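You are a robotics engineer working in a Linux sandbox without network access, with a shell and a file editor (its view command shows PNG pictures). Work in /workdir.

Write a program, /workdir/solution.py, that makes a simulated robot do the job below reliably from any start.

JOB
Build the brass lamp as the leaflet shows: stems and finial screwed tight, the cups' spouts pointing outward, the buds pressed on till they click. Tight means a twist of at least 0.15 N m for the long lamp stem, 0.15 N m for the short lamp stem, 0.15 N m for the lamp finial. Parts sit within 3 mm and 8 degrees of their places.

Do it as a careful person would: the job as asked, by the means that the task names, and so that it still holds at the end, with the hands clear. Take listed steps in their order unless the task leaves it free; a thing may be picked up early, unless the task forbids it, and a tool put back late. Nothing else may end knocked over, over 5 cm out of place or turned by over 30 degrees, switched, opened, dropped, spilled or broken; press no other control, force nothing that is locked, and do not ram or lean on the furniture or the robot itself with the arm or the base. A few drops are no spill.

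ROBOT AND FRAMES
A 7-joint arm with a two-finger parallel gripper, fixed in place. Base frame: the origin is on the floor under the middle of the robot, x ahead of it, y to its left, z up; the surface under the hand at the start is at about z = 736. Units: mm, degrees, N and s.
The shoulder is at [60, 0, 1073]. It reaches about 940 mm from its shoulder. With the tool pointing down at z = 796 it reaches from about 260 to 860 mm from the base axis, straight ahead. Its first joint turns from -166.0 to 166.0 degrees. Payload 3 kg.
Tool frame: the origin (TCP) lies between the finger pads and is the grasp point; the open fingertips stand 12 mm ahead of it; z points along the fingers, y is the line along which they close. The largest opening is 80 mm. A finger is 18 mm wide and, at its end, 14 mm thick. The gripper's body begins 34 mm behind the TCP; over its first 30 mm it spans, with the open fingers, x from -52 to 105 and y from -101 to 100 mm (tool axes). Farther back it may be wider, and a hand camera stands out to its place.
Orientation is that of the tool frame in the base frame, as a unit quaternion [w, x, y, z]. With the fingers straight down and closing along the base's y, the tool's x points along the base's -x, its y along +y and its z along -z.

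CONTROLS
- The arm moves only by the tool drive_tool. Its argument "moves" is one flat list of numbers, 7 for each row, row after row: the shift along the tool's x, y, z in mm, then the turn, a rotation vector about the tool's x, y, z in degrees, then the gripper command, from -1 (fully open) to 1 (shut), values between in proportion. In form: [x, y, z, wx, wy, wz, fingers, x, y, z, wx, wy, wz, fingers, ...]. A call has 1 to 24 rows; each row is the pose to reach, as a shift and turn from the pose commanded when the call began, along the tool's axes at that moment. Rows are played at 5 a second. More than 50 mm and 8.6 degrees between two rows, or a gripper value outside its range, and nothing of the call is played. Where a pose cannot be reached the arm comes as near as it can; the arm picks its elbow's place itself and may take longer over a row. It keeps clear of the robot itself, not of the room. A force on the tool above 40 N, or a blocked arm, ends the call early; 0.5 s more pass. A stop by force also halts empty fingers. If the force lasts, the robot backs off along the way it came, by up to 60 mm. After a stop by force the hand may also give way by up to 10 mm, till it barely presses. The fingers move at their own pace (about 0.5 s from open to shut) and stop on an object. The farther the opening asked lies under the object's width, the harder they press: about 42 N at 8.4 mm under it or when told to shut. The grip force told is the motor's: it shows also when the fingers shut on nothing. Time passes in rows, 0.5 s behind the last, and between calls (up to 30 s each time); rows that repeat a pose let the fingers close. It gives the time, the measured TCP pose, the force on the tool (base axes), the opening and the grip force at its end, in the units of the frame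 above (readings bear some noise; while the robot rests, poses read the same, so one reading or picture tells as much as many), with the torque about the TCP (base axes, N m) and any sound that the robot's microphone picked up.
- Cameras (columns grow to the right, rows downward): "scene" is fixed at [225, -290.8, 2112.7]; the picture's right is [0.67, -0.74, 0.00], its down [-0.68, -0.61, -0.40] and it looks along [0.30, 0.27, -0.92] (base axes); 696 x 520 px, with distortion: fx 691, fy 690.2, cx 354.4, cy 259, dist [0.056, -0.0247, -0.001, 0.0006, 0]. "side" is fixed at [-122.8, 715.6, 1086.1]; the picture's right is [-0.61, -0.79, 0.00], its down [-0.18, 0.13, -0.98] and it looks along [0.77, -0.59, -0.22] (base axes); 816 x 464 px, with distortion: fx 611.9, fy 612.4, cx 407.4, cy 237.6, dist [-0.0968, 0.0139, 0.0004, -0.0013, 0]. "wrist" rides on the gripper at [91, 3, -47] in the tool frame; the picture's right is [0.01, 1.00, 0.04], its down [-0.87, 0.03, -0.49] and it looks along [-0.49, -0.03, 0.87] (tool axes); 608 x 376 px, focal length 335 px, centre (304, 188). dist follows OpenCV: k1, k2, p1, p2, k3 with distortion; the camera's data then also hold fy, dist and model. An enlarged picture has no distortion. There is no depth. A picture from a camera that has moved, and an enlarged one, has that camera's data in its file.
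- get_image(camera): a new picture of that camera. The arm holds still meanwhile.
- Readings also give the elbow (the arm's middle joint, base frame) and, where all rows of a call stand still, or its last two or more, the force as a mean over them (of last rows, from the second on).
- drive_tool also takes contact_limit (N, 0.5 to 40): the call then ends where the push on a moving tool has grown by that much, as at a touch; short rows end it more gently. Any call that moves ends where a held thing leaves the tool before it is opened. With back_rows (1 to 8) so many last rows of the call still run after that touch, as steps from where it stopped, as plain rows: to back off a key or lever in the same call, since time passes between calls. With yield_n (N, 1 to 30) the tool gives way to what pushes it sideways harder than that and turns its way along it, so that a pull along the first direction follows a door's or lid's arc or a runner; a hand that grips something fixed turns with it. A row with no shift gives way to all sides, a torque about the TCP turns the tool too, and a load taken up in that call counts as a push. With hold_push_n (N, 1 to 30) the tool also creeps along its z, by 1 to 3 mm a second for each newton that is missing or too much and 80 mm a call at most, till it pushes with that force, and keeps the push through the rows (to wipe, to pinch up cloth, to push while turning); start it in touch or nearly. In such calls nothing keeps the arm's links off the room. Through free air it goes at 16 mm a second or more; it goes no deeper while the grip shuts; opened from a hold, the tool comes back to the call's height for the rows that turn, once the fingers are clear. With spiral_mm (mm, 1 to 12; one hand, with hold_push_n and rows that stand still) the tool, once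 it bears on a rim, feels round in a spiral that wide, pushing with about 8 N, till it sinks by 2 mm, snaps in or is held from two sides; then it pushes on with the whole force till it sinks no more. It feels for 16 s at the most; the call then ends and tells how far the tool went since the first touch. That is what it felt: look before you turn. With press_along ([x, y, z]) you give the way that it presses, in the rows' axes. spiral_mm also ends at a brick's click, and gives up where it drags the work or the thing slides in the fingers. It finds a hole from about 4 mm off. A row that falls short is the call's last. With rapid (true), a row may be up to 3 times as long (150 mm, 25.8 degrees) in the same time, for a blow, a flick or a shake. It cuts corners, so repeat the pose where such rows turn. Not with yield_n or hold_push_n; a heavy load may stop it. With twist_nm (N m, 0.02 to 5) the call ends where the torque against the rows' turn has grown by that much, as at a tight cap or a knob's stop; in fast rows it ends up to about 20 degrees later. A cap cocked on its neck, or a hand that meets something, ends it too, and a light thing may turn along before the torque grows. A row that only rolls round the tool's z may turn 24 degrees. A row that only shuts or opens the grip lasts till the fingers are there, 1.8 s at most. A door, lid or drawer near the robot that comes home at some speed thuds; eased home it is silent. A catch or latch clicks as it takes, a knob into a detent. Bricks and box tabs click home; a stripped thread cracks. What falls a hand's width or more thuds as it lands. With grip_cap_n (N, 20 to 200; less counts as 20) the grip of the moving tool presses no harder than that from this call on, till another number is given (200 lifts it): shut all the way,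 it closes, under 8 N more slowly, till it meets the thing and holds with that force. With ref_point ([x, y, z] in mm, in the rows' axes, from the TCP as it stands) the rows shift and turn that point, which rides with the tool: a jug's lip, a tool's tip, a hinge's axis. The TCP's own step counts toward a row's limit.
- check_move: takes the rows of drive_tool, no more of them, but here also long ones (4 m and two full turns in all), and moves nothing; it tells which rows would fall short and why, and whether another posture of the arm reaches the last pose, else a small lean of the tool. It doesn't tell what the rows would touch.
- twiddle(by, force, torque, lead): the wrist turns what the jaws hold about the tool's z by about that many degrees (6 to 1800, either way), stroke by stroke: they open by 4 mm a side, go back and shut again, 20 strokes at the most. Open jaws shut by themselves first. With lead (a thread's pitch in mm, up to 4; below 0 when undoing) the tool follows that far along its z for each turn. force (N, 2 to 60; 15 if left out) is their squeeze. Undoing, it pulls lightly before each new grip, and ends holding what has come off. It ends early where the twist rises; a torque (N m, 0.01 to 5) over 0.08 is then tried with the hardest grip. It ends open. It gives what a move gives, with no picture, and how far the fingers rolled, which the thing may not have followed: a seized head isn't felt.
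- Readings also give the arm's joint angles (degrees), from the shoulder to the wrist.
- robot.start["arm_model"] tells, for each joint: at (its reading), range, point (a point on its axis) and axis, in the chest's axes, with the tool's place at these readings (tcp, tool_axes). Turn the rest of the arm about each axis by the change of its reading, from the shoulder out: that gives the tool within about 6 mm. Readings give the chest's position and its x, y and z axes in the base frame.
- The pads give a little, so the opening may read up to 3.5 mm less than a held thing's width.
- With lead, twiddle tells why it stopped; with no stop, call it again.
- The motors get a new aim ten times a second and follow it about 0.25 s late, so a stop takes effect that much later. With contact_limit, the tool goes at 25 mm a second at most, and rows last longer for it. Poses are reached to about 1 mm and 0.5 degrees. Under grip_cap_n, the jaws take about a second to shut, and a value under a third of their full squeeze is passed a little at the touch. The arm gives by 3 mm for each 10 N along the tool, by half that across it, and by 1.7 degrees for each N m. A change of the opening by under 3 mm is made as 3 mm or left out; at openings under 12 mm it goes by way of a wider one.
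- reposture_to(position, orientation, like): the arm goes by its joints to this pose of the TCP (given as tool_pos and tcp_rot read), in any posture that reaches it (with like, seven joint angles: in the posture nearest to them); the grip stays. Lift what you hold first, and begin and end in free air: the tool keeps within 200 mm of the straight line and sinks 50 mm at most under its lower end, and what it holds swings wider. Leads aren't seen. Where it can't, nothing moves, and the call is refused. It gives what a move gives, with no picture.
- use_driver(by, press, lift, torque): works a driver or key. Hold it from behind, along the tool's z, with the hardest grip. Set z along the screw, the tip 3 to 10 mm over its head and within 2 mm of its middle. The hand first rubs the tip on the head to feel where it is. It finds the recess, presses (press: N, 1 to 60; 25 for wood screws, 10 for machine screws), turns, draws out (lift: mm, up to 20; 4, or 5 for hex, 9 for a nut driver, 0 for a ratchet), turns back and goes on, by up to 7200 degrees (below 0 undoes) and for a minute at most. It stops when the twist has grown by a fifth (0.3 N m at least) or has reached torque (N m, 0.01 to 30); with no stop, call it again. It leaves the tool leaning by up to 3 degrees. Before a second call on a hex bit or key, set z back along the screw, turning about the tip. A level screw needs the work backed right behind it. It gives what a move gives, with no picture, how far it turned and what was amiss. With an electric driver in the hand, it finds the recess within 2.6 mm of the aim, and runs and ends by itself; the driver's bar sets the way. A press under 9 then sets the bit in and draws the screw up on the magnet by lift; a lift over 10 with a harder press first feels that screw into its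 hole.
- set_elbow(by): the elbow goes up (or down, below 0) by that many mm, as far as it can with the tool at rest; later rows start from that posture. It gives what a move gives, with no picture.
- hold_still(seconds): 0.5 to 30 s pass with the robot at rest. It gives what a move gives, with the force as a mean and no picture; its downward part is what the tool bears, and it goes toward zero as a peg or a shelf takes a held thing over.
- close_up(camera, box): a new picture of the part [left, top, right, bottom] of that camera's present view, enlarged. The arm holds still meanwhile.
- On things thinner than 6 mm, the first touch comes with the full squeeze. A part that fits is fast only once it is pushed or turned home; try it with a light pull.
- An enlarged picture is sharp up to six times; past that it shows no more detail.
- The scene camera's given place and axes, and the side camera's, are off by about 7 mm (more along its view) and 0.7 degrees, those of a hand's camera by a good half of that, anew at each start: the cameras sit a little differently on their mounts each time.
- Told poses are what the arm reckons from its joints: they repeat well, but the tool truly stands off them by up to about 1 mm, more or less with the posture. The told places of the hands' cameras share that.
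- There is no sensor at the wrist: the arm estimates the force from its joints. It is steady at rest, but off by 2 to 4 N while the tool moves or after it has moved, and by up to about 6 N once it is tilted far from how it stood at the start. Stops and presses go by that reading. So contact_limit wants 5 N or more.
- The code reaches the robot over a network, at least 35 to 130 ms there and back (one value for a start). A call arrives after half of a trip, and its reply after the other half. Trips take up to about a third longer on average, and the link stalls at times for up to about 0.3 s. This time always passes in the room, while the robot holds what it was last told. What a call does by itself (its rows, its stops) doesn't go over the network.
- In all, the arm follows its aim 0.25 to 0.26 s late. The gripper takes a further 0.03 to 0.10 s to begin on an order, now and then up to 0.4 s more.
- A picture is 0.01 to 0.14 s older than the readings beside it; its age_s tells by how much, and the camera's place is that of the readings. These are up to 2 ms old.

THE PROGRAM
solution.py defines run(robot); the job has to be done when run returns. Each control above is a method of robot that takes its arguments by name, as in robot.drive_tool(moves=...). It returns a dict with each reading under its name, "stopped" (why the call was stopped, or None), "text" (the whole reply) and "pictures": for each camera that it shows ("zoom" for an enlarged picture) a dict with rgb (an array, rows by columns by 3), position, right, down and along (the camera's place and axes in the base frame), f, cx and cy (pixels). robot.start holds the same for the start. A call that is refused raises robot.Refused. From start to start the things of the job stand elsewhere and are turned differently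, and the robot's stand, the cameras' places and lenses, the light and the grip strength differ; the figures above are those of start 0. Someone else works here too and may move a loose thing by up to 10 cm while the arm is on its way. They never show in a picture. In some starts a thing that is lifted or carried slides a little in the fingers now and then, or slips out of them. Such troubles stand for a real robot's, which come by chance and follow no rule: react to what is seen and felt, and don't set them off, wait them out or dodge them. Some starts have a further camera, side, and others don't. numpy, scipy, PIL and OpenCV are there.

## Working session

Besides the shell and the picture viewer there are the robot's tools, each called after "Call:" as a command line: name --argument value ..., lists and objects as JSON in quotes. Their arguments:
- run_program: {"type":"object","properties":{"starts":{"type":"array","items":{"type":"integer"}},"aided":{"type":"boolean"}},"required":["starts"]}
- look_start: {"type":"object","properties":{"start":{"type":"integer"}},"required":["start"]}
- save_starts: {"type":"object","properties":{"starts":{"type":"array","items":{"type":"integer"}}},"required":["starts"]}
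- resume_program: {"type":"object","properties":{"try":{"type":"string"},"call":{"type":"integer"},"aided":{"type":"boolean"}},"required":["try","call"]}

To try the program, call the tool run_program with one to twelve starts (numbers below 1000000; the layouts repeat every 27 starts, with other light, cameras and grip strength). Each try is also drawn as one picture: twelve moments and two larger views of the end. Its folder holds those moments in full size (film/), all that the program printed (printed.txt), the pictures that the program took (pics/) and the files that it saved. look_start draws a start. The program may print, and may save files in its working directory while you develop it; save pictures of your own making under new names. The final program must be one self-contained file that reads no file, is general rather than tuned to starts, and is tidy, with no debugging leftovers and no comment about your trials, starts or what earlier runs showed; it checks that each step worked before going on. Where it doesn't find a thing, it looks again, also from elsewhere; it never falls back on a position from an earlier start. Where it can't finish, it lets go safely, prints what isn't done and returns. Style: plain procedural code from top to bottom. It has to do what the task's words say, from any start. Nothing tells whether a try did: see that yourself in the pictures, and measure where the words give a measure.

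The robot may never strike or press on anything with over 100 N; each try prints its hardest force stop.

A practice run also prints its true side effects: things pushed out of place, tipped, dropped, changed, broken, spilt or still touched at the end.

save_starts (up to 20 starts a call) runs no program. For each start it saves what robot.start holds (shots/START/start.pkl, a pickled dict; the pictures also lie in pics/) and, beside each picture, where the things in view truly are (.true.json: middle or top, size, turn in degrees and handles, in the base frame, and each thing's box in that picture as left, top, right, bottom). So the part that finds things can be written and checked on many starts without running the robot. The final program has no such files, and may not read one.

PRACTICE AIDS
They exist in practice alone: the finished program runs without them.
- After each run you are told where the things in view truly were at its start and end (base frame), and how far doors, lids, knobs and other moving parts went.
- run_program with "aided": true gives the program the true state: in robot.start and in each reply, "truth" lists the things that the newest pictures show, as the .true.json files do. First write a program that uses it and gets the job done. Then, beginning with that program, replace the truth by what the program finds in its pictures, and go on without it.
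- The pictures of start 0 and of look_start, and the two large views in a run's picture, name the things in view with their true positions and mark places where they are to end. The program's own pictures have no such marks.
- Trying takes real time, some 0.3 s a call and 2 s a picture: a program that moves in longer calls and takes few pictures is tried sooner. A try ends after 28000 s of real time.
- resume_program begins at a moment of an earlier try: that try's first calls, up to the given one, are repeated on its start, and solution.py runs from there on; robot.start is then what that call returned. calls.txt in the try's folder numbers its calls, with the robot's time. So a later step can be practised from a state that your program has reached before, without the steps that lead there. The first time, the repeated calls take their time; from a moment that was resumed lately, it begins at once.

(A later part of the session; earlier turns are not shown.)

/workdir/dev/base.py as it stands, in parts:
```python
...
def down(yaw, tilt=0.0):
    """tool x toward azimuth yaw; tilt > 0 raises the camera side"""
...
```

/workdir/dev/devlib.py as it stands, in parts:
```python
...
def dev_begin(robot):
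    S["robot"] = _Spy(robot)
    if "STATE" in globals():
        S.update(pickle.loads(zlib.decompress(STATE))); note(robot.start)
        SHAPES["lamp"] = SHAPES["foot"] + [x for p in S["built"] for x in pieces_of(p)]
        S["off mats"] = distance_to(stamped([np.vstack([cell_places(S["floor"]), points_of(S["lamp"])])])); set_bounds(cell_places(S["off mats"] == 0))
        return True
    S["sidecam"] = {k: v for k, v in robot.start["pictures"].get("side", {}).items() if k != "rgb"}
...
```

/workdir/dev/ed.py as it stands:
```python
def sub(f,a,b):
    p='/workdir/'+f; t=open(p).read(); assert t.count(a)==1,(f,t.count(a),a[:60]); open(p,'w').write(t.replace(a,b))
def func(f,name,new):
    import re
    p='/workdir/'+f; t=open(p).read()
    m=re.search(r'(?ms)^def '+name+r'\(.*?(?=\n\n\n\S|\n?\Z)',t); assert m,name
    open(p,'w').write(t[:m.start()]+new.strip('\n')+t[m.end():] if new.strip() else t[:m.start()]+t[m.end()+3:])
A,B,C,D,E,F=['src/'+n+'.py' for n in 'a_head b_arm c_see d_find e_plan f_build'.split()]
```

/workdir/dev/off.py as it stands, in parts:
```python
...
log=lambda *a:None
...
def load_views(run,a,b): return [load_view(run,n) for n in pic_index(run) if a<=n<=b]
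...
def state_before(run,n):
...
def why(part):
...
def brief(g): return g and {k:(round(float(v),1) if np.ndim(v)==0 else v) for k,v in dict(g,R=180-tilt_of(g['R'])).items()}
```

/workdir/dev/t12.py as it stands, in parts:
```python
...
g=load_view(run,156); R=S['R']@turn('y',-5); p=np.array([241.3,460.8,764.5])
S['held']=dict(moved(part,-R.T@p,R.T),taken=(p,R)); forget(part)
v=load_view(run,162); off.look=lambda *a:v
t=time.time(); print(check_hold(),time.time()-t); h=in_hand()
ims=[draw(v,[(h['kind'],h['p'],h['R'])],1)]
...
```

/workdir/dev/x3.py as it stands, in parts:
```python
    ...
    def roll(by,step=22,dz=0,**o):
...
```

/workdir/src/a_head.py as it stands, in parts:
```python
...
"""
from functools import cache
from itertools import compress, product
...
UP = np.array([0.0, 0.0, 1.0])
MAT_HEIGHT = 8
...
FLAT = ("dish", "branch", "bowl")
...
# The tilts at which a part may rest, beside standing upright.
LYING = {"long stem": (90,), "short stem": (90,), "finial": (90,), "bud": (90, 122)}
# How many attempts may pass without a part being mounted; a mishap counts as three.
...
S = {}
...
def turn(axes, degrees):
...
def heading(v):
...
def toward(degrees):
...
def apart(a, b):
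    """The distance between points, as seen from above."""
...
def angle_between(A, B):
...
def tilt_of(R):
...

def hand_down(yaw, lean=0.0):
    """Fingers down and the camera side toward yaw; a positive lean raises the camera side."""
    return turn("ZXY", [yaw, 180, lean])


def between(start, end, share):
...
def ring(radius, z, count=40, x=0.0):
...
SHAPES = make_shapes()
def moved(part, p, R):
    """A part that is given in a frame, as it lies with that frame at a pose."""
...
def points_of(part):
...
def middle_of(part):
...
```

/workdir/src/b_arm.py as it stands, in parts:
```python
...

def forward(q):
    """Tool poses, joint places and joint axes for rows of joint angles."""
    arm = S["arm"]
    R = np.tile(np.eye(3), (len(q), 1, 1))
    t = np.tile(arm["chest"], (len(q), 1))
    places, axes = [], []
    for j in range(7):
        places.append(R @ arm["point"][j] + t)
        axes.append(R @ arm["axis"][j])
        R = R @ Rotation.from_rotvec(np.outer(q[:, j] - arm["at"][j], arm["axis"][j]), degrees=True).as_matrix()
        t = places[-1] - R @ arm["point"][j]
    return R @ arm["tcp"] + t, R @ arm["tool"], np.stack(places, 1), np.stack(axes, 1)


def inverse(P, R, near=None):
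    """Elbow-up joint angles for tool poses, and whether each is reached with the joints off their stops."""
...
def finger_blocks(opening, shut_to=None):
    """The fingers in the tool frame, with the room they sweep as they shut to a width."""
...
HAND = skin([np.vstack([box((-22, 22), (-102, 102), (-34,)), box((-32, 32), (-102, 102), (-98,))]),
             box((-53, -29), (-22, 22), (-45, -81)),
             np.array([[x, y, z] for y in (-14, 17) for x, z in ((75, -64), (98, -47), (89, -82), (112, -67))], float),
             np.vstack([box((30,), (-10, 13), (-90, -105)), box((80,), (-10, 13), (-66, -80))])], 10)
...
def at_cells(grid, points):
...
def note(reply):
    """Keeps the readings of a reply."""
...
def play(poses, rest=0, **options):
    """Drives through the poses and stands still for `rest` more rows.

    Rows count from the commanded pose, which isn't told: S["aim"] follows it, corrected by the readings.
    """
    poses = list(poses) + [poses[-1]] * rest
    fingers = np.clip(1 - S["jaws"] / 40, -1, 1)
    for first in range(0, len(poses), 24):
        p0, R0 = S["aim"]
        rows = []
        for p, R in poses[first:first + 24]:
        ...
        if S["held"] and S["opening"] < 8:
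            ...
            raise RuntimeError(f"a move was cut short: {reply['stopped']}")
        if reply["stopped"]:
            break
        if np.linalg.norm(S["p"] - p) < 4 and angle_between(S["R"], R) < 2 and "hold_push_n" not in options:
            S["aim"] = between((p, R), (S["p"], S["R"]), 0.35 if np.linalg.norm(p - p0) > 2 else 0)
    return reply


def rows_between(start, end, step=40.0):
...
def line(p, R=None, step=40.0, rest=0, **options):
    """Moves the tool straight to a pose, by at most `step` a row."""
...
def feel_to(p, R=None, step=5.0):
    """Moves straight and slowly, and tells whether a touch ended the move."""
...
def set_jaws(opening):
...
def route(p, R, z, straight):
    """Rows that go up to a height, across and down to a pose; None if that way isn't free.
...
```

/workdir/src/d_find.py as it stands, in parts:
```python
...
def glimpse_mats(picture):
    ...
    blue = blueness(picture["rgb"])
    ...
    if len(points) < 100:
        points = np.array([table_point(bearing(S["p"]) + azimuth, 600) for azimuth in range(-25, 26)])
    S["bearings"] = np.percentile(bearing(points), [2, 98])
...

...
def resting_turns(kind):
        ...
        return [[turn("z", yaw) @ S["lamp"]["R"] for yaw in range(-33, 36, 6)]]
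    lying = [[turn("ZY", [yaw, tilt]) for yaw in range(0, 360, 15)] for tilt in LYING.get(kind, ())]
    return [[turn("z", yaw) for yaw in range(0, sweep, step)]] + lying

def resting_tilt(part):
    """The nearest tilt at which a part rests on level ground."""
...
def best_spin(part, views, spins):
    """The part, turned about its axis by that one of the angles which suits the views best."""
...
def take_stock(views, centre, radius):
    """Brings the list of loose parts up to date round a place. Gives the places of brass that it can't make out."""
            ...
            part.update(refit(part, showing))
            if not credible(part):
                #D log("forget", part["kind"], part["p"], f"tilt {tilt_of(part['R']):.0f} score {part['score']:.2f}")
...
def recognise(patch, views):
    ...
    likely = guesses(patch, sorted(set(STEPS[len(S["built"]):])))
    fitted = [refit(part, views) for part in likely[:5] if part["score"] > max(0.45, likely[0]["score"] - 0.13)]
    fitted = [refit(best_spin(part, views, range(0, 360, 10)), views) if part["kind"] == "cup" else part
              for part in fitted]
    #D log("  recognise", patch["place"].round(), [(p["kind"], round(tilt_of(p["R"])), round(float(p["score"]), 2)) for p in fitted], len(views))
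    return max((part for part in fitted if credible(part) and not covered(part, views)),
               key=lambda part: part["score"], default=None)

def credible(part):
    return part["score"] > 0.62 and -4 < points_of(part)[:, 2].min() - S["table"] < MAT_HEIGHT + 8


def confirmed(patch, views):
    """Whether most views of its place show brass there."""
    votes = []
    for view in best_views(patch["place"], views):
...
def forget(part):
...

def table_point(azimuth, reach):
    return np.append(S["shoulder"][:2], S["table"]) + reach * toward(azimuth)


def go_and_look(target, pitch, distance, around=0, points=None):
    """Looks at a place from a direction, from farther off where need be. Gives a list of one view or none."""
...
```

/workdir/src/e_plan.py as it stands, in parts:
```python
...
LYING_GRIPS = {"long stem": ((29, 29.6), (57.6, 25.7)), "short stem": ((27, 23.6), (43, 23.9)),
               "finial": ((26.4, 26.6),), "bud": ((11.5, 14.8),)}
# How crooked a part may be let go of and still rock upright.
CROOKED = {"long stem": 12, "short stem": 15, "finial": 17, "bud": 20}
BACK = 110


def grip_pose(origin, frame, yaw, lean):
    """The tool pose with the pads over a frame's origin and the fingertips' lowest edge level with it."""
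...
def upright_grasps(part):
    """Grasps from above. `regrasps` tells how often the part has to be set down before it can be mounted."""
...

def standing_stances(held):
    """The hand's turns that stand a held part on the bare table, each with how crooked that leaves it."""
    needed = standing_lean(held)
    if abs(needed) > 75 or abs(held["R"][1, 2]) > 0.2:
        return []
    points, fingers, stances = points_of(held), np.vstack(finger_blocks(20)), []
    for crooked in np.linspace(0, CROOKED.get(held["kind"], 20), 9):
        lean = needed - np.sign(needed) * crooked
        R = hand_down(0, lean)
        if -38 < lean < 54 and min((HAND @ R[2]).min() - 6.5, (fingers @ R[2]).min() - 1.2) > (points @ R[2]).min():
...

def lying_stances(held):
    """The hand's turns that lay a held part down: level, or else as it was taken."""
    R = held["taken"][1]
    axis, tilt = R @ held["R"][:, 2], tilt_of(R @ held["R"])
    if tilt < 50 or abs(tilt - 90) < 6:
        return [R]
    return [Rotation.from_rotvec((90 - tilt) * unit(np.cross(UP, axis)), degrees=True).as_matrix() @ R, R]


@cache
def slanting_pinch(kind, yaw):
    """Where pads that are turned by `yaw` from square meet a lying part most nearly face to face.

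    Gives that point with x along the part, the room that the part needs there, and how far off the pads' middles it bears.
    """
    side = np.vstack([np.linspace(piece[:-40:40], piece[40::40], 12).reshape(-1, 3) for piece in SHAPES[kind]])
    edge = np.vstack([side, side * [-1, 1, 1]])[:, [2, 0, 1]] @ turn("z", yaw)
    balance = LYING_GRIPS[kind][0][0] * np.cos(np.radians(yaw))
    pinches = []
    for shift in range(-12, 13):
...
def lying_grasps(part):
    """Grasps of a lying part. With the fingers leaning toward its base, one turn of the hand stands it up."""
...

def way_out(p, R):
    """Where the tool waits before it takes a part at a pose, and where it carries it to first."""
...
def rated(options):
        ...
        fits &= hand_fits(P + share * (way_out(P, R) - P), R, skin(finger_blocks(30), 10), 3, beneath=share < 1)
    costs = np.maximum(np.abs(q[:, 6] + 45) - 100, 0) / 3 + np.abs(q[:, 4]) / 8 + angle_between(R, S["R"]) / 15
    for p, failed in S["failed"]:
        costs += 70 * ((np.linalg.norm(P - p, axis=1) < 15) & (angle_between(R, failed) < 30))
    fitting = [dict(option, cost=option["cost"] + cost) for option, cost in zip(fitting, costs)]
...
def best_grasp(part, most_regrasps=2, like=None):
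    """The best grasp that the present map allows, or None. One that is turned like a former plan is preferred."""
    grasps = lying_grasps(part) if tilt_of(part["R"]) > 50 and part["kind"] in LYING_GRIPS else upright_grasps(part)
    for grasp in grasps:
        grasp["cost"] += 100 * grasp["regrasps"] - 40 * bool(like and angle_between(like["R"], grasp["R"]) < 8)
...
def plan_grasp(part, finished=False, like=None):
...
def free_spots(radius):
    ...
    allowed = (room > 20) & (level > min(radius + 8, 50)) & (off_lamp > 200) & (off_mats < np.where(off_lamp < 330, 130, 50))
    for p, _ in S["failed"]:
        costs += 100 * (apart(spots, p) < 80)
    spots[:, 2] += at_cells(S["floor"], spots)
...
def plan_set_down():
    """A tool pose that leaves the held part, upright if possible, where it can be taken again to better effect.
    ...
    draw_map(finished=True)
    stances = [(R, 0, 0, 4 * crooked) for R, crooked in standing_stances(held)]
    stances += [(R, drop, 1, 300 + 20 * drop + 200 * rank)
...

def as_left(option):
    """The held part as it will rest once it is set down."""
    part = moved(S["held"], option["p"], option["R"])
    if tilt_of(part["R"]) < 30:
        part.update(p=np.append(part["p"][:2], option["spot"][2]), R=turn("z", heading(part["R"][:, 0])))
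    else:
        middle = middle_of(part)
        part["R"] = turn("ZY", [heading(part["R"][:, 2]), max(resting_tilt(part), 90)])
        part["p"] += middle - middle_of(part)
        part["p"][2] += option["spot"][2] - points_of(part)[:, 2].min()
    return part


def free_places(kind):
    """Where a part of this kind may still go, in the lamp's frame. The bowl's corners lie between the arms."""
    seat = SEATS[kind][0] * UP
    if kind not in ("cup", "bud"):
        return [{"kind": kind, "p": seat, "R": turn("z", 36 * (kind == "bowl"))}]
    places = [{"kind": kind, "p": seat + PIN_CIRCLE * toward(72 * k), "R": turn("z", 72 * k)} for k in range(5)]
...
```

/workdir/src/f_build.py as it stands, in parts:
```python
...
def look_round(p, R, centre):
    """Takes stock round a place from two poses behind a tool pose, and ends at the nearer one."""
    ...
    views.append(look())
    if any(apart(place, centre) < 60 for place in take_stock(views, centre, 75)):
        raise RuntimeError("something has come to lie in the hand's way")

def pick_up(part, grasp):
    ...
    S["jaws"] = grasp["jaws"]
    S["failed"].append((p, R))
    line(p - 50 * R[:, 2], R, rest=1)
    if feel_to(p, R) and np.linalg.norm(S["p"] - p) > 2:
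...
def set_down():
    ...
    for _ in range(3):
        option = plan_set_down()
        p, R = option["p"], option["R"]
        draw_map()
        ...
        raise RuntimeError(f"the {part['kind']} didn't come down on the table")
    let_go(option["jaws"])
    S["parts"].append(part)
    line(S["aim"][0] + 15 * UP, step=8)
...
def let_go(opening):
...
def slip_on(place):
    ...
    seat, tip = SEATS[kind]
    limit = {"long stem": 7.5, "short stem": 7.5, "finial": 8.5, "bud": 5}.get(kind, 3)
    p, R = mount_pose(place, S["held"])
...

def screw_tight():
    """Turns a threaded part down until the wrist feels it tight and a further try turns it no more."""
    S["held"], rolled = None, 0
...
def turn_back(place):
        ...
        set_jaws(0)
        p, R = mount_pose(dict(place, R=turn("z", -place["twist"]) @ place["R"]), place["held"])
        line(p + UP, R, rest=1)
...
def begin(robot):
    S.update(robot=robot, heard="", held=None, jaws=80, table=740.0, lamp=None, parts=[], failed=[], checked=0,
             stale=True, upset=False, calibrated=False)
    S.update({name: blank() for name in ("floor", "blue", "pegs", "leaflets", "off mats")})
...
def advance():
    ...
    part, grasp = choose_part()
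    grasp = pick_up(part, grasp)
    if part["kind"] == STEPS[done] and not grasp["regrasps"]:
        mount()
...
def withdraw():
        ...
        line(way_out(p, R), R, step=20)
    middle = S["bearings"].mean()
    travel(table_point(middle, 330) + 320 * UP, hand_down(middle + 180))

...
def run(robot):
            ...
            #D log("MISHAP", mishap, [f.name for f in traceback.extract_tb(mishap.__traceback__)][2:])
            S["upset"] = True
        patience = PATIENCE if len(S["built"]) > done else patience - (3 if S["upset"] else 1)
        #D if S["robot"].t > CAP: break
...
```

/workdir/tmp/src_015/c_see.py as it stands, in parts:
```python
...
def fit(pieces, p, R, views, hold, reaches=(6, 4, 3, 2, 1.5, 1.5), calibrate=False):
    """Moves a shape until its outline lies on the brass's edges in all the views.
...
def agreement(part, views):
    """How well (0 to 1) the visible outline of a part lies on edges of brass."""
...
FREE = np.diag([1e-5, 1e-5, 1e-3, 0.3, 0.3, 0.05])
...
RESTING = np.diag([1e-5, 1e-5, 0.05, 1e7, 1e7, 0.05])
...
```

```bash
cd /workdir/dev; cat > e5.py <<'E'
from ed import *
sub(A,'''"bud": (90, 122)}''','''"bud": (90, 122), "cup": (90, 180)}''')
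sub(A,'''def hand_down(''','''def tipping(R, tilt):
    """The least turn that brings a frame's z to a tilt."""
    return Rotation.from_rotvec((tilt - tilt_of(R)) * toward(heading(R[:, 2]) + 90), degrees=True).as_matrix()


def hand_down(''')
# ---- posture
sub(B,'''        if np.linalg.norm(S["p"] - p) < 4 and angle_between(S["R"], R) < 2 and "hold_push_n" not in options:
            S["aim"] = between((p, R), (S["p"], S["R"]), 0.35 if np.linalg.norm(p - p0) > 2 else 0)
''','''        miss = max(np.linalg.norm(S["p"] - p), 2 * angle_between(S["R"], R))
        if miss > 10:
            raise RuntimeError("the arm fell short of a pose")
        if miss < 4:
            S["aim"] = between((p, R), (S["p"], S["R"]), 0.35 if np.linalg.norm(p - p0) > 2 else 0)
''')
sub(B,'''        if reply["stopped"]:
            break''','''        if reply["stopped"] or "hold_push_n" in options:
            break''')
func(B,'travel','''
def rest_pose():
    """A pose high over the table's front, clear of everything."""
    middle = S["bearings"].mean()
    return table_point(middle, 350) + 340 * UP, hand_down(middle + 180)


def unwind():
    """Brings the arm back into its usual posture if it has swung over or run onto a joint's stop."""
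    if abs(S["q"][2]) > 70 or abs(S["q"][4]) > 140 or np.abs(S["arm"]["range"].T - S["q"]).min() < 1.5:
        #D log("NOTE unwind", S["q"].round())
        with suppress(RuntimeError):
            line(np.append(S["p"][:2], S["table"] + 340))
        p, R = rest_pose()
        note(S["robot"].reposture_to(position=p.tolist(), orientation=np.roll(Rotation.from_matrix(R).as_quat(), 1).tolist(),
                                     like=inverse(p, R)[0][0].tolist()))


def travel(p, R):
    """Goes to a pose by the lowest free way, and keeps the elbow up."""
    unwind()
    for straight, height in product((False, True), (0, 80, 130, 190, 250, 300, 340)):
        poses = route(p, R, S["table"] + height, straight)
        if poses:
            break
    else:
        raise RuntimeError("the hand finds no free way")
    play(poses)
    if abs(np.prod(np.sin(np.radians(S["q"][1:3])))) > 0.14:
        note(S["robot"].set_elbow(by=300))
        line(p, R)
''')
sub(A,'from functools','from contextlib import suppress\nfrom functools')
func(D,'table_point','')
sub(B,'''def forward(q):''','''def table_point(azimuth, reach):
    return np.append(S["shoulder"][:2], S["table"]) + reach * toward(azimuth)


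def forward(q):''')
sub(F,'''    middle = S["bearings"].mean()
    travel(table_point(middle, 330) + 320 * UP, hand_down(middle + 180))''','''    travel(*rest_pose())''')
sub(E,'''    costs = np.maximum(np.abs(q[:, 6] + 45) - 100, 0) / 3 + np.abs(q[:, 4]) / 8 + angle_between(R, S["R"]) / 15
''','''    costs = np.maximum(np.abs(q[:, 6] + 45) - 100, 0) / 3 + np.abs(q[:, 4]) / 8 + np.maximum(20 - q[:, 5], 0)
    costs += angle_between(R, S["R"]) / 15
''')
# ---- rest poses
func(D,'resting_tilt','')
sub(D,'''    lying = [[turn("ZY", [yaw, tilt]) for yaw in range(0, 360, 15)] for tilt in LYING.get(kind, ())]''','''    lying = [[turn("ZYZ", [yaw, tilt, 180]) for yaw in range(0, 360, 15)] for tilt in LYING.get(kind, ())]''')
func(D,'refit','''
def floors_under(part):
    """The heights of the ground near a part's middle: two at the edge of a mat."""
    return S["table"] + np.unique(at_cells(S["floor"], middle_of(part) + ring(8, 0, 8))).astype(float)


def likely_rests(part):
    """Ways to rest on level ground that may be mistaken for how a part lies."""
    kind, R = part["kind"], part["R"]
    if kind == "bud":
        turns = [np.eye(3)] + [turn("ZY", [heading(R[:, 2]) + yaw, tilt])
                               for yaw in (0, 90, 180, 270) for tilt in LYING[kind]]
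    else:
        turns = [tipping(R, tilt) @ R for tilt in (0, 180) if abs(tilt_of(R) - tilt) < (40 if kind == "cup" else 12)]
        turns += [level @ turn("x", 180) for level in turns if kind == "cup"]
    for R, floor in product(turns, floors_under(part)):
        p = part["p"] + middle_of(part) - middle_of(dict(part, R=R))
        yield dict(part, p=p + (floor - points_of(dict(part, p=p, R=R))[:, 2].min()) * UP, R=R)


def fitted(part, views, hold, reaches=(6, 4, 3, 3, 2, 2, 1.5)):
    p, R = fit(SHAPES[part["kind"]], part["p"], part["R"], views, hold, reaches)
    return dict(part, p=p, R=R, score=agreement(dict(part, p=p, R=R), views))


def refit(part, views):
    """The part as the views show it, level on the table or a mat if that suits them, with its score."""
    free = fitted(part, views, FREE)
    rests = [fitted(rest, views, RESTING, (6, 4, 3, 2, 1.5)) for rest in likely_rests(free)]
    return max(rests + [free], key=lambda part: credible(part) + part["score"] - 0.1 * (part is free))
''')
sub(D,'''    fitted = [refit(part, views) for part in likely[:5] if part["score"] > max(0.45, likely[0]["score"] - 0.13)]
    fitted = [refit(best_spin(part, views, range(0, 360, 10)), views) if part["kind"] == "cup" else part
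              for part in fitted]
''','''    found = [refit(part, views) for part in likely[:5] if part["score"] > max(0.45, likely[0]["score"] - 0.13)]
    found = [refit(best_spin(part, views, range(0, 360, 10)), views) if part["kind"] == "cup" else part
             for part in found]
''')
sub(D,'for p in fitted], len','for p in found], len')
sub(D,'(part for part in fitted if credible','(part for part in found if credible')
func(D,'credible','''
def credible(part):
    lowest = points_of(part)[:, 2].min()
    sunk = floors_under(part)[0] - points_of(part)[:, 2].min() if tilt_of(part["R"]) % 179 < 1 else S["table"] - lowest
    return part["score"] > 0.62 and sunk < 4 and lowest < S["table"] + MAT_HEIGHT + 8
''')
func(D,'credible','''
def credible(part):
    """Whether a part suits its views, and neither floats nor is sunk into the table or a mat."""
    points = points_of(part)
    heights = points[:, 2] - S["table"] - at_cells(S["floor"], points[:, None] + ring(8, 0, 4)).min(1)
    return part["score"] > 0.62 and -4 < heights.min() < 14
''')
sub(D,'''                forget(part)
                S["stale"] = True
''','''                forget(part)
''')
sub(F,'''    if any(apart(place, centre) < 60 for place in take_stock(views, centre, 75)):
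''','''    known = len(S["parts"])
    puzzles = take_stock(views, centre, 75)
    S["stale"] |= len(S["parts"]) < known
    if any(apart(place, centre) < 60 for place in puzzles):
''')
# ---- cups that don't stand
sub(E,'''CROOKED = {"long stem": 12, "short stem": 15, "finial": 17, "bud": 20}''','''CROOKED = {"long stem": 13, "short stem": 16, "finial": 18, "bud": 21, "cup": 100, "dish": 30, "branch": 30, "bowl": 30}''')
func(E,'standing_stances','''
def standing_stances(held):
    """The hand's turns that best stand a held part on the bare table, each with how crooked that leaves it."""
    ups = STANCES[:, 2]
    crooked = np.degrees(np.arccos(np.clip(ups @ held["R"][:, 2], -1, 1)))
    lowest = np.minimum((HAND @ ups.T).min(0) - 6.5, (np.vstack(finger_blocks(20)) @ ups.T).min(0) - 1.2)
    allowed = (crooked < CROOKED[held["kind"]]) & (lowest > (points_of(held) @ ups.T).min(0))
    return [(STANCES[k], crooked[k]) for k in np.argsort(crooked) if allowed[k]][:3:2]
''')
sub(E,'''BACK = 110
''','''BACK = 110
STANCES = np.array([hand_down(0, lean) for lean in range(-37, 55)])
''')
func(E,'lying_stances','''
def lying_stances(held):
    """The hand's turns that lay a held part down: level, or else as it was taken."""
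    R = held["taken"][1]
    return [tipping(R @ held["R"], 90) @ R, R] if 6 < abs(tilt_of(R @ held["R"]) - 90) < 50 else [R]


def turning_grasps(cup):
    """Grasps across a cup that leans, stands on edge or lies upside down, for a turn of the hand to right it."""
    centre, grasps = cup["p"] + 10.6 * cup["R"][:, 2], []
    for yaw, lean, depth in product(range(0, 360, 12), (0, 20, -20, 32, -32, -28, 43, 48), (11, 8, 5, 2.5)):
        p, R = grip_pose(centre - depth * UP, np.eye(3), yaw, lean)
        spoutward, _, askew = np.abs(R[:, 1] @ cup["R"])
        if spoutward < 0.7 and askew < min(0.5, depth / 20):
            stands = standing_stances(moved(cup, -R.T @ p, R.T))
            grasps.append({"p": p, "R": R, "width": 41, "regrasps": 1 if stands else 2,
                           "cost": (2 * stands[0][1] if stands else 200) + 100 * askew + 100 / depth})
    return grasps
''')
sub(E,'''    grasps = lying_grasps(part) if tilt_of(part["R"]) > 50 and part["kind"] in LYING_GRIPS else upright_grasps(part)
    for grasp''','''    grasps = grasps_of(part)
    for grasp''')
sub(E,'''def way_out(''','''def grasps_of(part):
    tilt = tilt_of(part["R"])
    if part["kind"] == "cup" and tilt > 6:
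        return turning_grasps(part) + upright_grasps(part)
    return lying_grasps(part) if tilt > 50 and part["kind"] in LYING_GRIPS else upright_grasps(part)


def way_out(''')
sub(E,'''4 * crooked) for R''','''4 * min(crooked, 20 + crooked / 10)) for R''')
func(E,'as_left','''
def as_left(option):
    """The held part as it will rest once it is set down."""
    part = moved(S["held"], option["p"], option["R"])
    tilt = tilt_of(part["R"])
    if tilt < CROOKED[part["kind"]] + 5 or part["kind"] in FLAT:
        return dict(part, p=np.append(part["p"][:2], option["spot"][2]), R=tipping(part["R"], 0) @ part["R"])
    middle = middle_of(part)
    part["R"] = tipping(part["R"], min(LYING[part["kind"]], key=lambda rest: abs(rest - tilt))) @ part["R"]
    part["p"] += middle - middle_of(part)
    part["p"][2] += option["spot"][2] - points_of(part)[:, 2].min()
    return part
''')
sub(E,'''    """Where a part of this kind may still go, in the lamp's frame. The bowl's corners lie between the arms."""''','''    """Where a part of this kind may still go, in the lamp's frame.

    The bowl's corners lie between the arms, once the finial has dragged it along by a degree or two.
    """''')
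sub(E,'''36 * (kind == "bowl")''','''38 * (kind == "bowl")''')
# ---- picking
func(F,'pick_up','''
def close_in(part, grasp):
    """Measures a part from where the hand is to take it, until the views and the grasp planned from them agree."""
    for attempt in range(3):
        S["jaws"], S["goal"] = max(grasp["jaws"], 60), grasp
        former, middle = grasp, middle_of(part)
        look_round(grasp["p"], grasp["R"], middle)
        if all(other is not part for other in S["parts"]):
            raise RuntimeError(f"the {part['kind']} isn't where it was")
        grasp, shift = plan_grasp(part, like=former), middle_of(part) - middle
        #D log("PICK", part["kind"], part["p"], f"tilt {tilt_of(part['R']):.0f} score {part['score']:.2f}", grasp and {k: v for k, v in grasp.items() if k != "R"}, grasp and 180 - tilt_of(grasp["R"]))
        if grasp and angle_between(former["R"], grasp["R"]) < 15:
            return grasp
        if (attempt or not grasp) and np.linalg.norm(shift) < 2.5:
            #D log("NOTE carried over", shift.round(1))
            return dict(former, p=former["p"] + shift)
        if not grasp:
            break
    raise RuntimeError(f"no grasp suits the {part['kind']}")


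def pick_up(part, grasp):
    """Takes a part and lifts it."""
    p, R = grasp["p"], grasp["R"]
    S["jaws"], S["goal"] = grasp["jaws"], grasp
    line(p - 50 * R[:, 2], R, rest=1)
    if feel_to(p, R) and np.linalg.norm(S["p"] - p) > 2:
        raise RuntimeError(f"the fingers met something on their way to the {part['kind']}")
    held = moved(part, -S["R"].T @ S["p"], S["R"].T)
    set_jaws(0)
    if S["opening"] < 8:
        raise RuntimeError(f"the fingers missed the {part['kind']}")
    held["p"][1] = (part["p"] - p) @ R[:, 1]
    S["held"] = dict(held, taken=(p, R))
    forget(part)
    play([(p + rise * UP, R) for rise in (3, 8)] + rows_between((p + 15 * UP, R), (way_out(p, R), R), 25))
    S["goal"] = None
''')
sub(F,'''    grasp = pick_up(part, grasp)
''','''    grasp = close_in(part, grasp)
    pick_up(part, grasp)
''')
sub(F,'''        option = plan_set_down()
        p, R = option''','''        S["goal"] = option = plan_set_down()
        p, R = option''')
sub(F,'''                break
            S["failed"].append((p, R))''','''                break
            S["failed"].append(option)''')
sub(F,'''        S["failed"].append((p, R))
        raise''','''        raise''')
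sub(F,'''    let_go(option["jaws"])
''','''    S["goal"] = None
    let_go(option["jaws"])
''')
sub(E,'''    for p, failed in S["failed"]:
        costs += 70 * ((np.linalg.norm(P - p, axis=1) < 15) & (angle_between(R, failed) < 30))''','''    for failed in S["failed"]:
        costs += 70 * ((np.linalg.norm(P - failed["p"], axis=1) < 15) & (angle_between(R, failed["R"]) < 30))''')
sub(E,'''    for p, _ in S["failed"]:
        costs += 100 * (apart(spots, p) < 80)''','''    for failed in S["failed"]:
        costs += 100 * (apart(spots, failed["p"]) < 80) * ("spot" in failed)''')
sub(F,'''            S["upset"] = True
''','''            S["failed"] += [S["goal"]] if S["goal"] else []
            S["upset"], S["goal"] = True, None
''')
sub(F,'''parts=[], failed=[], checked=0,
             stale''','''parts=[], goal=None, failed=[],
             checked=0, stale''')
sub(F,''', "finial": 8.5, "bud": 5}''',''', "finial": 8.8}''')
func(F,'screw_tight','''
def screw_tight(kind):
    """Turns a threaded part down until the wrist feels it tight. A stop before the thread's end doesn't count."""
    S["held"], rolled = None, 0
    thread = 2000 if kind == "finial" else 1300
    for _ in range(6):
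        reply = note(S["robot"].twiddle(by=1800, lead=1.25, torque=0.25))
        S["jaws"] = S["opening"]
        rolled += reply["fingers rolled"]
        #D log("SCREW", rolled, S["p"][2], reply["stopped"])
        if "torque" in (reply["stopped"] or "") and rolled > thread:
            return True
    return False
''')
sub(F,'screw_tight()\n','screw_tight(kind)\n')
sub(F,'''turn("z", -place["twist"])''','''turn("z", -np.clip(place["twist"], -25, 25))''')
E
python3 e5.py; sed -i 's/G=lying_grasps(part) if .*/G=grasps_of(part)/; s/^    S.update(pickle.loads(zlib.decompress(open(f,.rb.).read())))$/&; S["failed"]=[x for x in S["failed"] if isinstance(x,dict)]/' off.py; sed -i 's/zlib.decompress(STATE))); note/zlib.decompress(STATE))); S["failed"] = [x for x in S["failed"] if isinstance(x, dict)]; note/' devlib.py
cat > t16.py <<'E'
from off import *
import off
def show(run,a,b,kind,near=None):
    state_before(run,b); S['held']=None; V=[v for v in load_views(run,a,b) if v['f']<400]
    part=min([p for p in S['parts'] if p['kind']==kind],key=lambda p:apart(p['p'],S['p']+60*S['R'][:,2]))
    t=time.time(); t0=tilt_of(part['R']); take_stock(V,middle_of(part),75); print(run,b,round(t0),'->',round(tilt_of(part['R'])),round(part['score'],2),any(p is part for p in S['parts']),round(time.time()-t,1))
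    return part
def plan(part):
    t=time.time(); g=plan_grasp(part); print('  ',brief(g),round(time.time()-t,1))
    if not g: return why(part)
    p,R=g['p'],g['R']; S['held']=dict(moved(part,-R.T@p,R.T),taken=(p,R)); forget(part); S['opening']=g['width']-1
    t=time.time(); o=plan_set_down(); print('  ',brief(o),round(tilt_of(o['R']@S['held']['R'])),round(time.time()-t,1))
if __name__=='__main__':
    for run,a,b in (('017_start111',583,587),('017_start111',819,823),('017_start113',747,751),('017_start113',775,779),('017_start116',567,571),('015_start107',850,855)): show(run,a,b,'bud')
    plan(show('017_start114',522,526,'cup'))
    plan(show('017_start117',455,495,'cup'))
    for a,b in ((609,613),(615,619),(621,625),(733,737)): p=show('017_start115',a,b,'cup')
    plan(p)
E
python3 t16.py
```

```text
017_start111 587 78 -> 90 0.95 True 0.1
017_start111 823 62 -> 90 0.98 True 0.1
017_start113 751 0 -> 90 0.97 True 0.1
017_start113 779 29 -> 90 0.98 True 0.1
017_start116 571 122 -> 90 0.95 True 0.1
015_start107 855 119 -> 122 0.93 True 0.1
017_start114 526 0 -> 180 0.91 True 0.0
   None 0.5
cup [712.74 -22.29 754.73] 180 n 764 fing 0 body 432 bounds 764 ik 418 arm 294 out 235 all 0 fb 0 fb ik 0
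017_start117 495 29 -> 30 0.9 True 0.1
   {'p': array([689.95, -19.44, 749.96]), 'R': 32.0, 'width': 41.0, 'regrasps': 1.0, 'cost': 237.0, 'jaws': 48.0} 0.4
   {'p': array([421.36,  76.64, 750.09]), 'R': 50.0, 'width': 42.0, 'spot': array([421.04,  80.57, 731.88]), 'regrasps': 0.0, 'cost': 116.8, 'jaws': 54.0} 22 1.5
017_start115 613 24 -> 14 0.93 True 0.1
017_start115 619 24 -> 22 0.89 True 0.0
017_start115 625 24 -> 12 0.93 True 0.0
017_start115 737 21 -> 14 0.91 True 0.1
   {'p': array([ 542.06, -128.59,  760.71]), 'R': 15.6, 'width': 39.9, 'regrasps': 1.0, 'cost': 130.6, 'jaws': 51.9} 0.6
   {'p': array([ 611.48, -175.4 ,  763.64]), 'R': 20.0, 'width': 40.9, 'spot': array([ 612.73, -175.86,  746.28]), 'regrasps': 0.0, 'cost': 12.3, 'jaws': 52.9} 0 1.4
```

```bash
cd /workdir && ls && ls dev src && wc -l src/* && cat dev/build.py && cat dev/devlib.py
```

```text
dev
pics
runs
shots
solution.py
src
start0
tmp
dev:
base.py
build.py
c.sh
devlib.py
e1.py
e2.py
e3.py
e4.py
e5.py
ed.py
fixes.pkl
kin.py
lg.sh
mont.py
none.py
off.py
q.py
seq.py
shapefit.py
t1.py
t10.py
t11.py
t12.py
t13.py
t14.py
t15.py
t16.py
t2.py
t3.py
t4.py
t5.py
t6.py
t7.py
t8.py
t9.py
v.py
vis0.py
x0.py
x1.py
x2.py
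x3.py
x4.py
x5.py
x6.py

src:
a_head.py
b_arm.py
c_see.py
d_find.py
e_plan.py
f_build.py
  177 src/a_head.py
  311 src/b_arm.py
  208 src/c_see.py
  414 src/d_find.py
  297 src/e_plan.py
  405 src/f_build.py
 1812 total
"""build.py [extra.py ...] [--state runs/X/state_N.pkl]"""
import sys,glob,re
a=sys.argv[1:]; state=None
if '--state' in a: i=a.index('--state'); state=a[i+1]; a=a[:i]+a[i+2:]
t=''.join(open(f).read() for f in sorted(glob.glob('/workdir/src/*.py')))
if a:
    if state: t+=f"\nSTATE={open(state,'rb').read()!r}\nCALL0={re.findall(r'state_(\d+)',state)[0]}\n"
    t+=open('/workdir/dev/devlib.py').read()+''.join(open('/workdir/dev/'+f).read() for f in a)
    t=re.sub(r'^(\s*)#D ',r'\1',t,flags=re.M)
else:
    t=re.sub(r'^\s*#D .*\n','',t,flags=re.M)
compile(t,'solution.py','exec'); open('/workdir/solution.py','w').write(t)


# ======== development only
import pickle, time, traceback
_LOG = open("log.txt", "w", buffering=1)
np.set_printoptions(precision=2, suppress=True, linewidth=200, legacy="1.25")
CAP = 2400
def log(*a):
    print(*a, file=_LOG)
class _Spy:
    def __init__(s, robot): s._r = robot; s.start = robot.start; s.Refused = robot.Refused; s.n = globals().get("CALL0", 0); s.truth = robot.start.get("truth"); s.t = 0
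    def __getattr__(s, name):
        def call(**kw):
            a = {k: v for k, v in kw.items() if k != "moves"}
            if "moves" in kw: a["n"] = len(kw["moves"]) // 7; a["to"] = [round(v, 1) for v in kw["moves"][-7:]]
            try: r = getattr(s._r, name)(**kw)
            except s._r.Refused as e:
                log("   REFUSED", name, a, e); raise
            s.n += 1; s.t = r.get("clock", s.t)
            if r.get("stopped"): r = dict(r, stopped=r["stopped"].replace("the force on the tool changed by as much as was asked; the commanded pose now lies on the row's line, as far along as","TOUCH"))
            if "box" in a: a["box"] = [int(v) for v in a["box"]]
            if "truth" in r: s.truth = r["truth"]
            skip = ("text", "pictures", "chest position", "chest axes", "elbow", "truth", "tcp_rot", "joints allow a turn about the tool's z of", "taken")
            short = {"tool_pos": "p", "ft_force": "F", "mean force": "mF", "wrist_torque": "T", "opening": "op", "grasp_force": "gf", "joint angles": "q", "clock": "t"}
            log(f"  #{s.n} {name}", " ".join(f"{k}={v}" for k, v in a.items()).replace(", ", ","), "->", " ".join(f"{short.get(k, k)}={[int(x) for x in v] if k == 'joint angles' else v}" for k, v in r.items() if k not in skip and v is not None and "of its own" not in k and not k.startswith("stopped in")).replace(", ", ","))
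            return r
        return call
NAMES = {"lamp foot": "foot", "round drip dish": "dish", "five-armed lamp branch": "branch", "five-lipped oil bowl": "bowl", "spouted oil cup": "cup", "long lamp stem": "long stem", "short lamp stem": "short stem", "lamp finial": "finial", "lamp bud": "bud"}
def truth(kind, cam=None):
    if cam: S["robot"].get_image(camera=cam)
    t = S["robot"].truth
    t = t["things"] if isinstance(t, dict) else t
    return [(x["centre"], x["yaw"], x["tilt"], x["foot_top_z"], {k: v for k, v in x.items() if k not in ("name", "centre", "size", "yaw", "tilt", "foot_top_z", "box")}) for x in t if NAMES.get(x["name"]) == kind]
def side(P, size=120):
    c = S["sidecam"]; d = np.asarray(P, float) - c["position"]; z = d @ c["along"]
    u = np.array([d @ c["right"], d @ c["down"]]) / z * c["f"] + [c["cx"], c["cy"]]; h = size / 2 / z * c["f"]
    S["robot"].close_up(camera="side", box=np.clip([u[0] - h, u[1] - h, u[0] + h, u[1] + h], 0, [816, 464, 816, 464]).tolist())
import zlib
def dev_begin(robot):
    S["robot"] = _Spy(robot)
    if "STATE" in globals():
        S.update(pickle.loads(zlib.decompress(STATE))); S["failed"] = [x for x in S["failed"] if isinstance(x, dict)]; note(robot.start)
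        SHAPES["lamp"] = SHAPES["foot"] + [x for p in S["built"] for x in pieces_of(p)]
        S["off mats"] = distance_to(stamped([np.vstack([cell_places(S["floor"]), points_of(S["lamp"])])])); set_bounds(cell_places(S["off mats"] == 0))
        return True
    S["sidecam"] = {k: v for k, v in robot.start["pictures"].get("side", {}).items() if k != "rgb"}
def checkpoint():
    n = S["robot"].n
    open(f"state_{n}.pkl", "wb").write(zlib.compress(pickle.dumps({k: v for k, v in S.items() if k not in ("robot", "map", "off mats", "beyond")}))); log("CHECKPOINT", n, "built", len(S["built"]), f"cpu {time.process_time():.0f}")
def dev_end():
    if S["sidecam"] and S["lamp"]: side(S["lamp"]["p"] + 130 * UP, 300)
```

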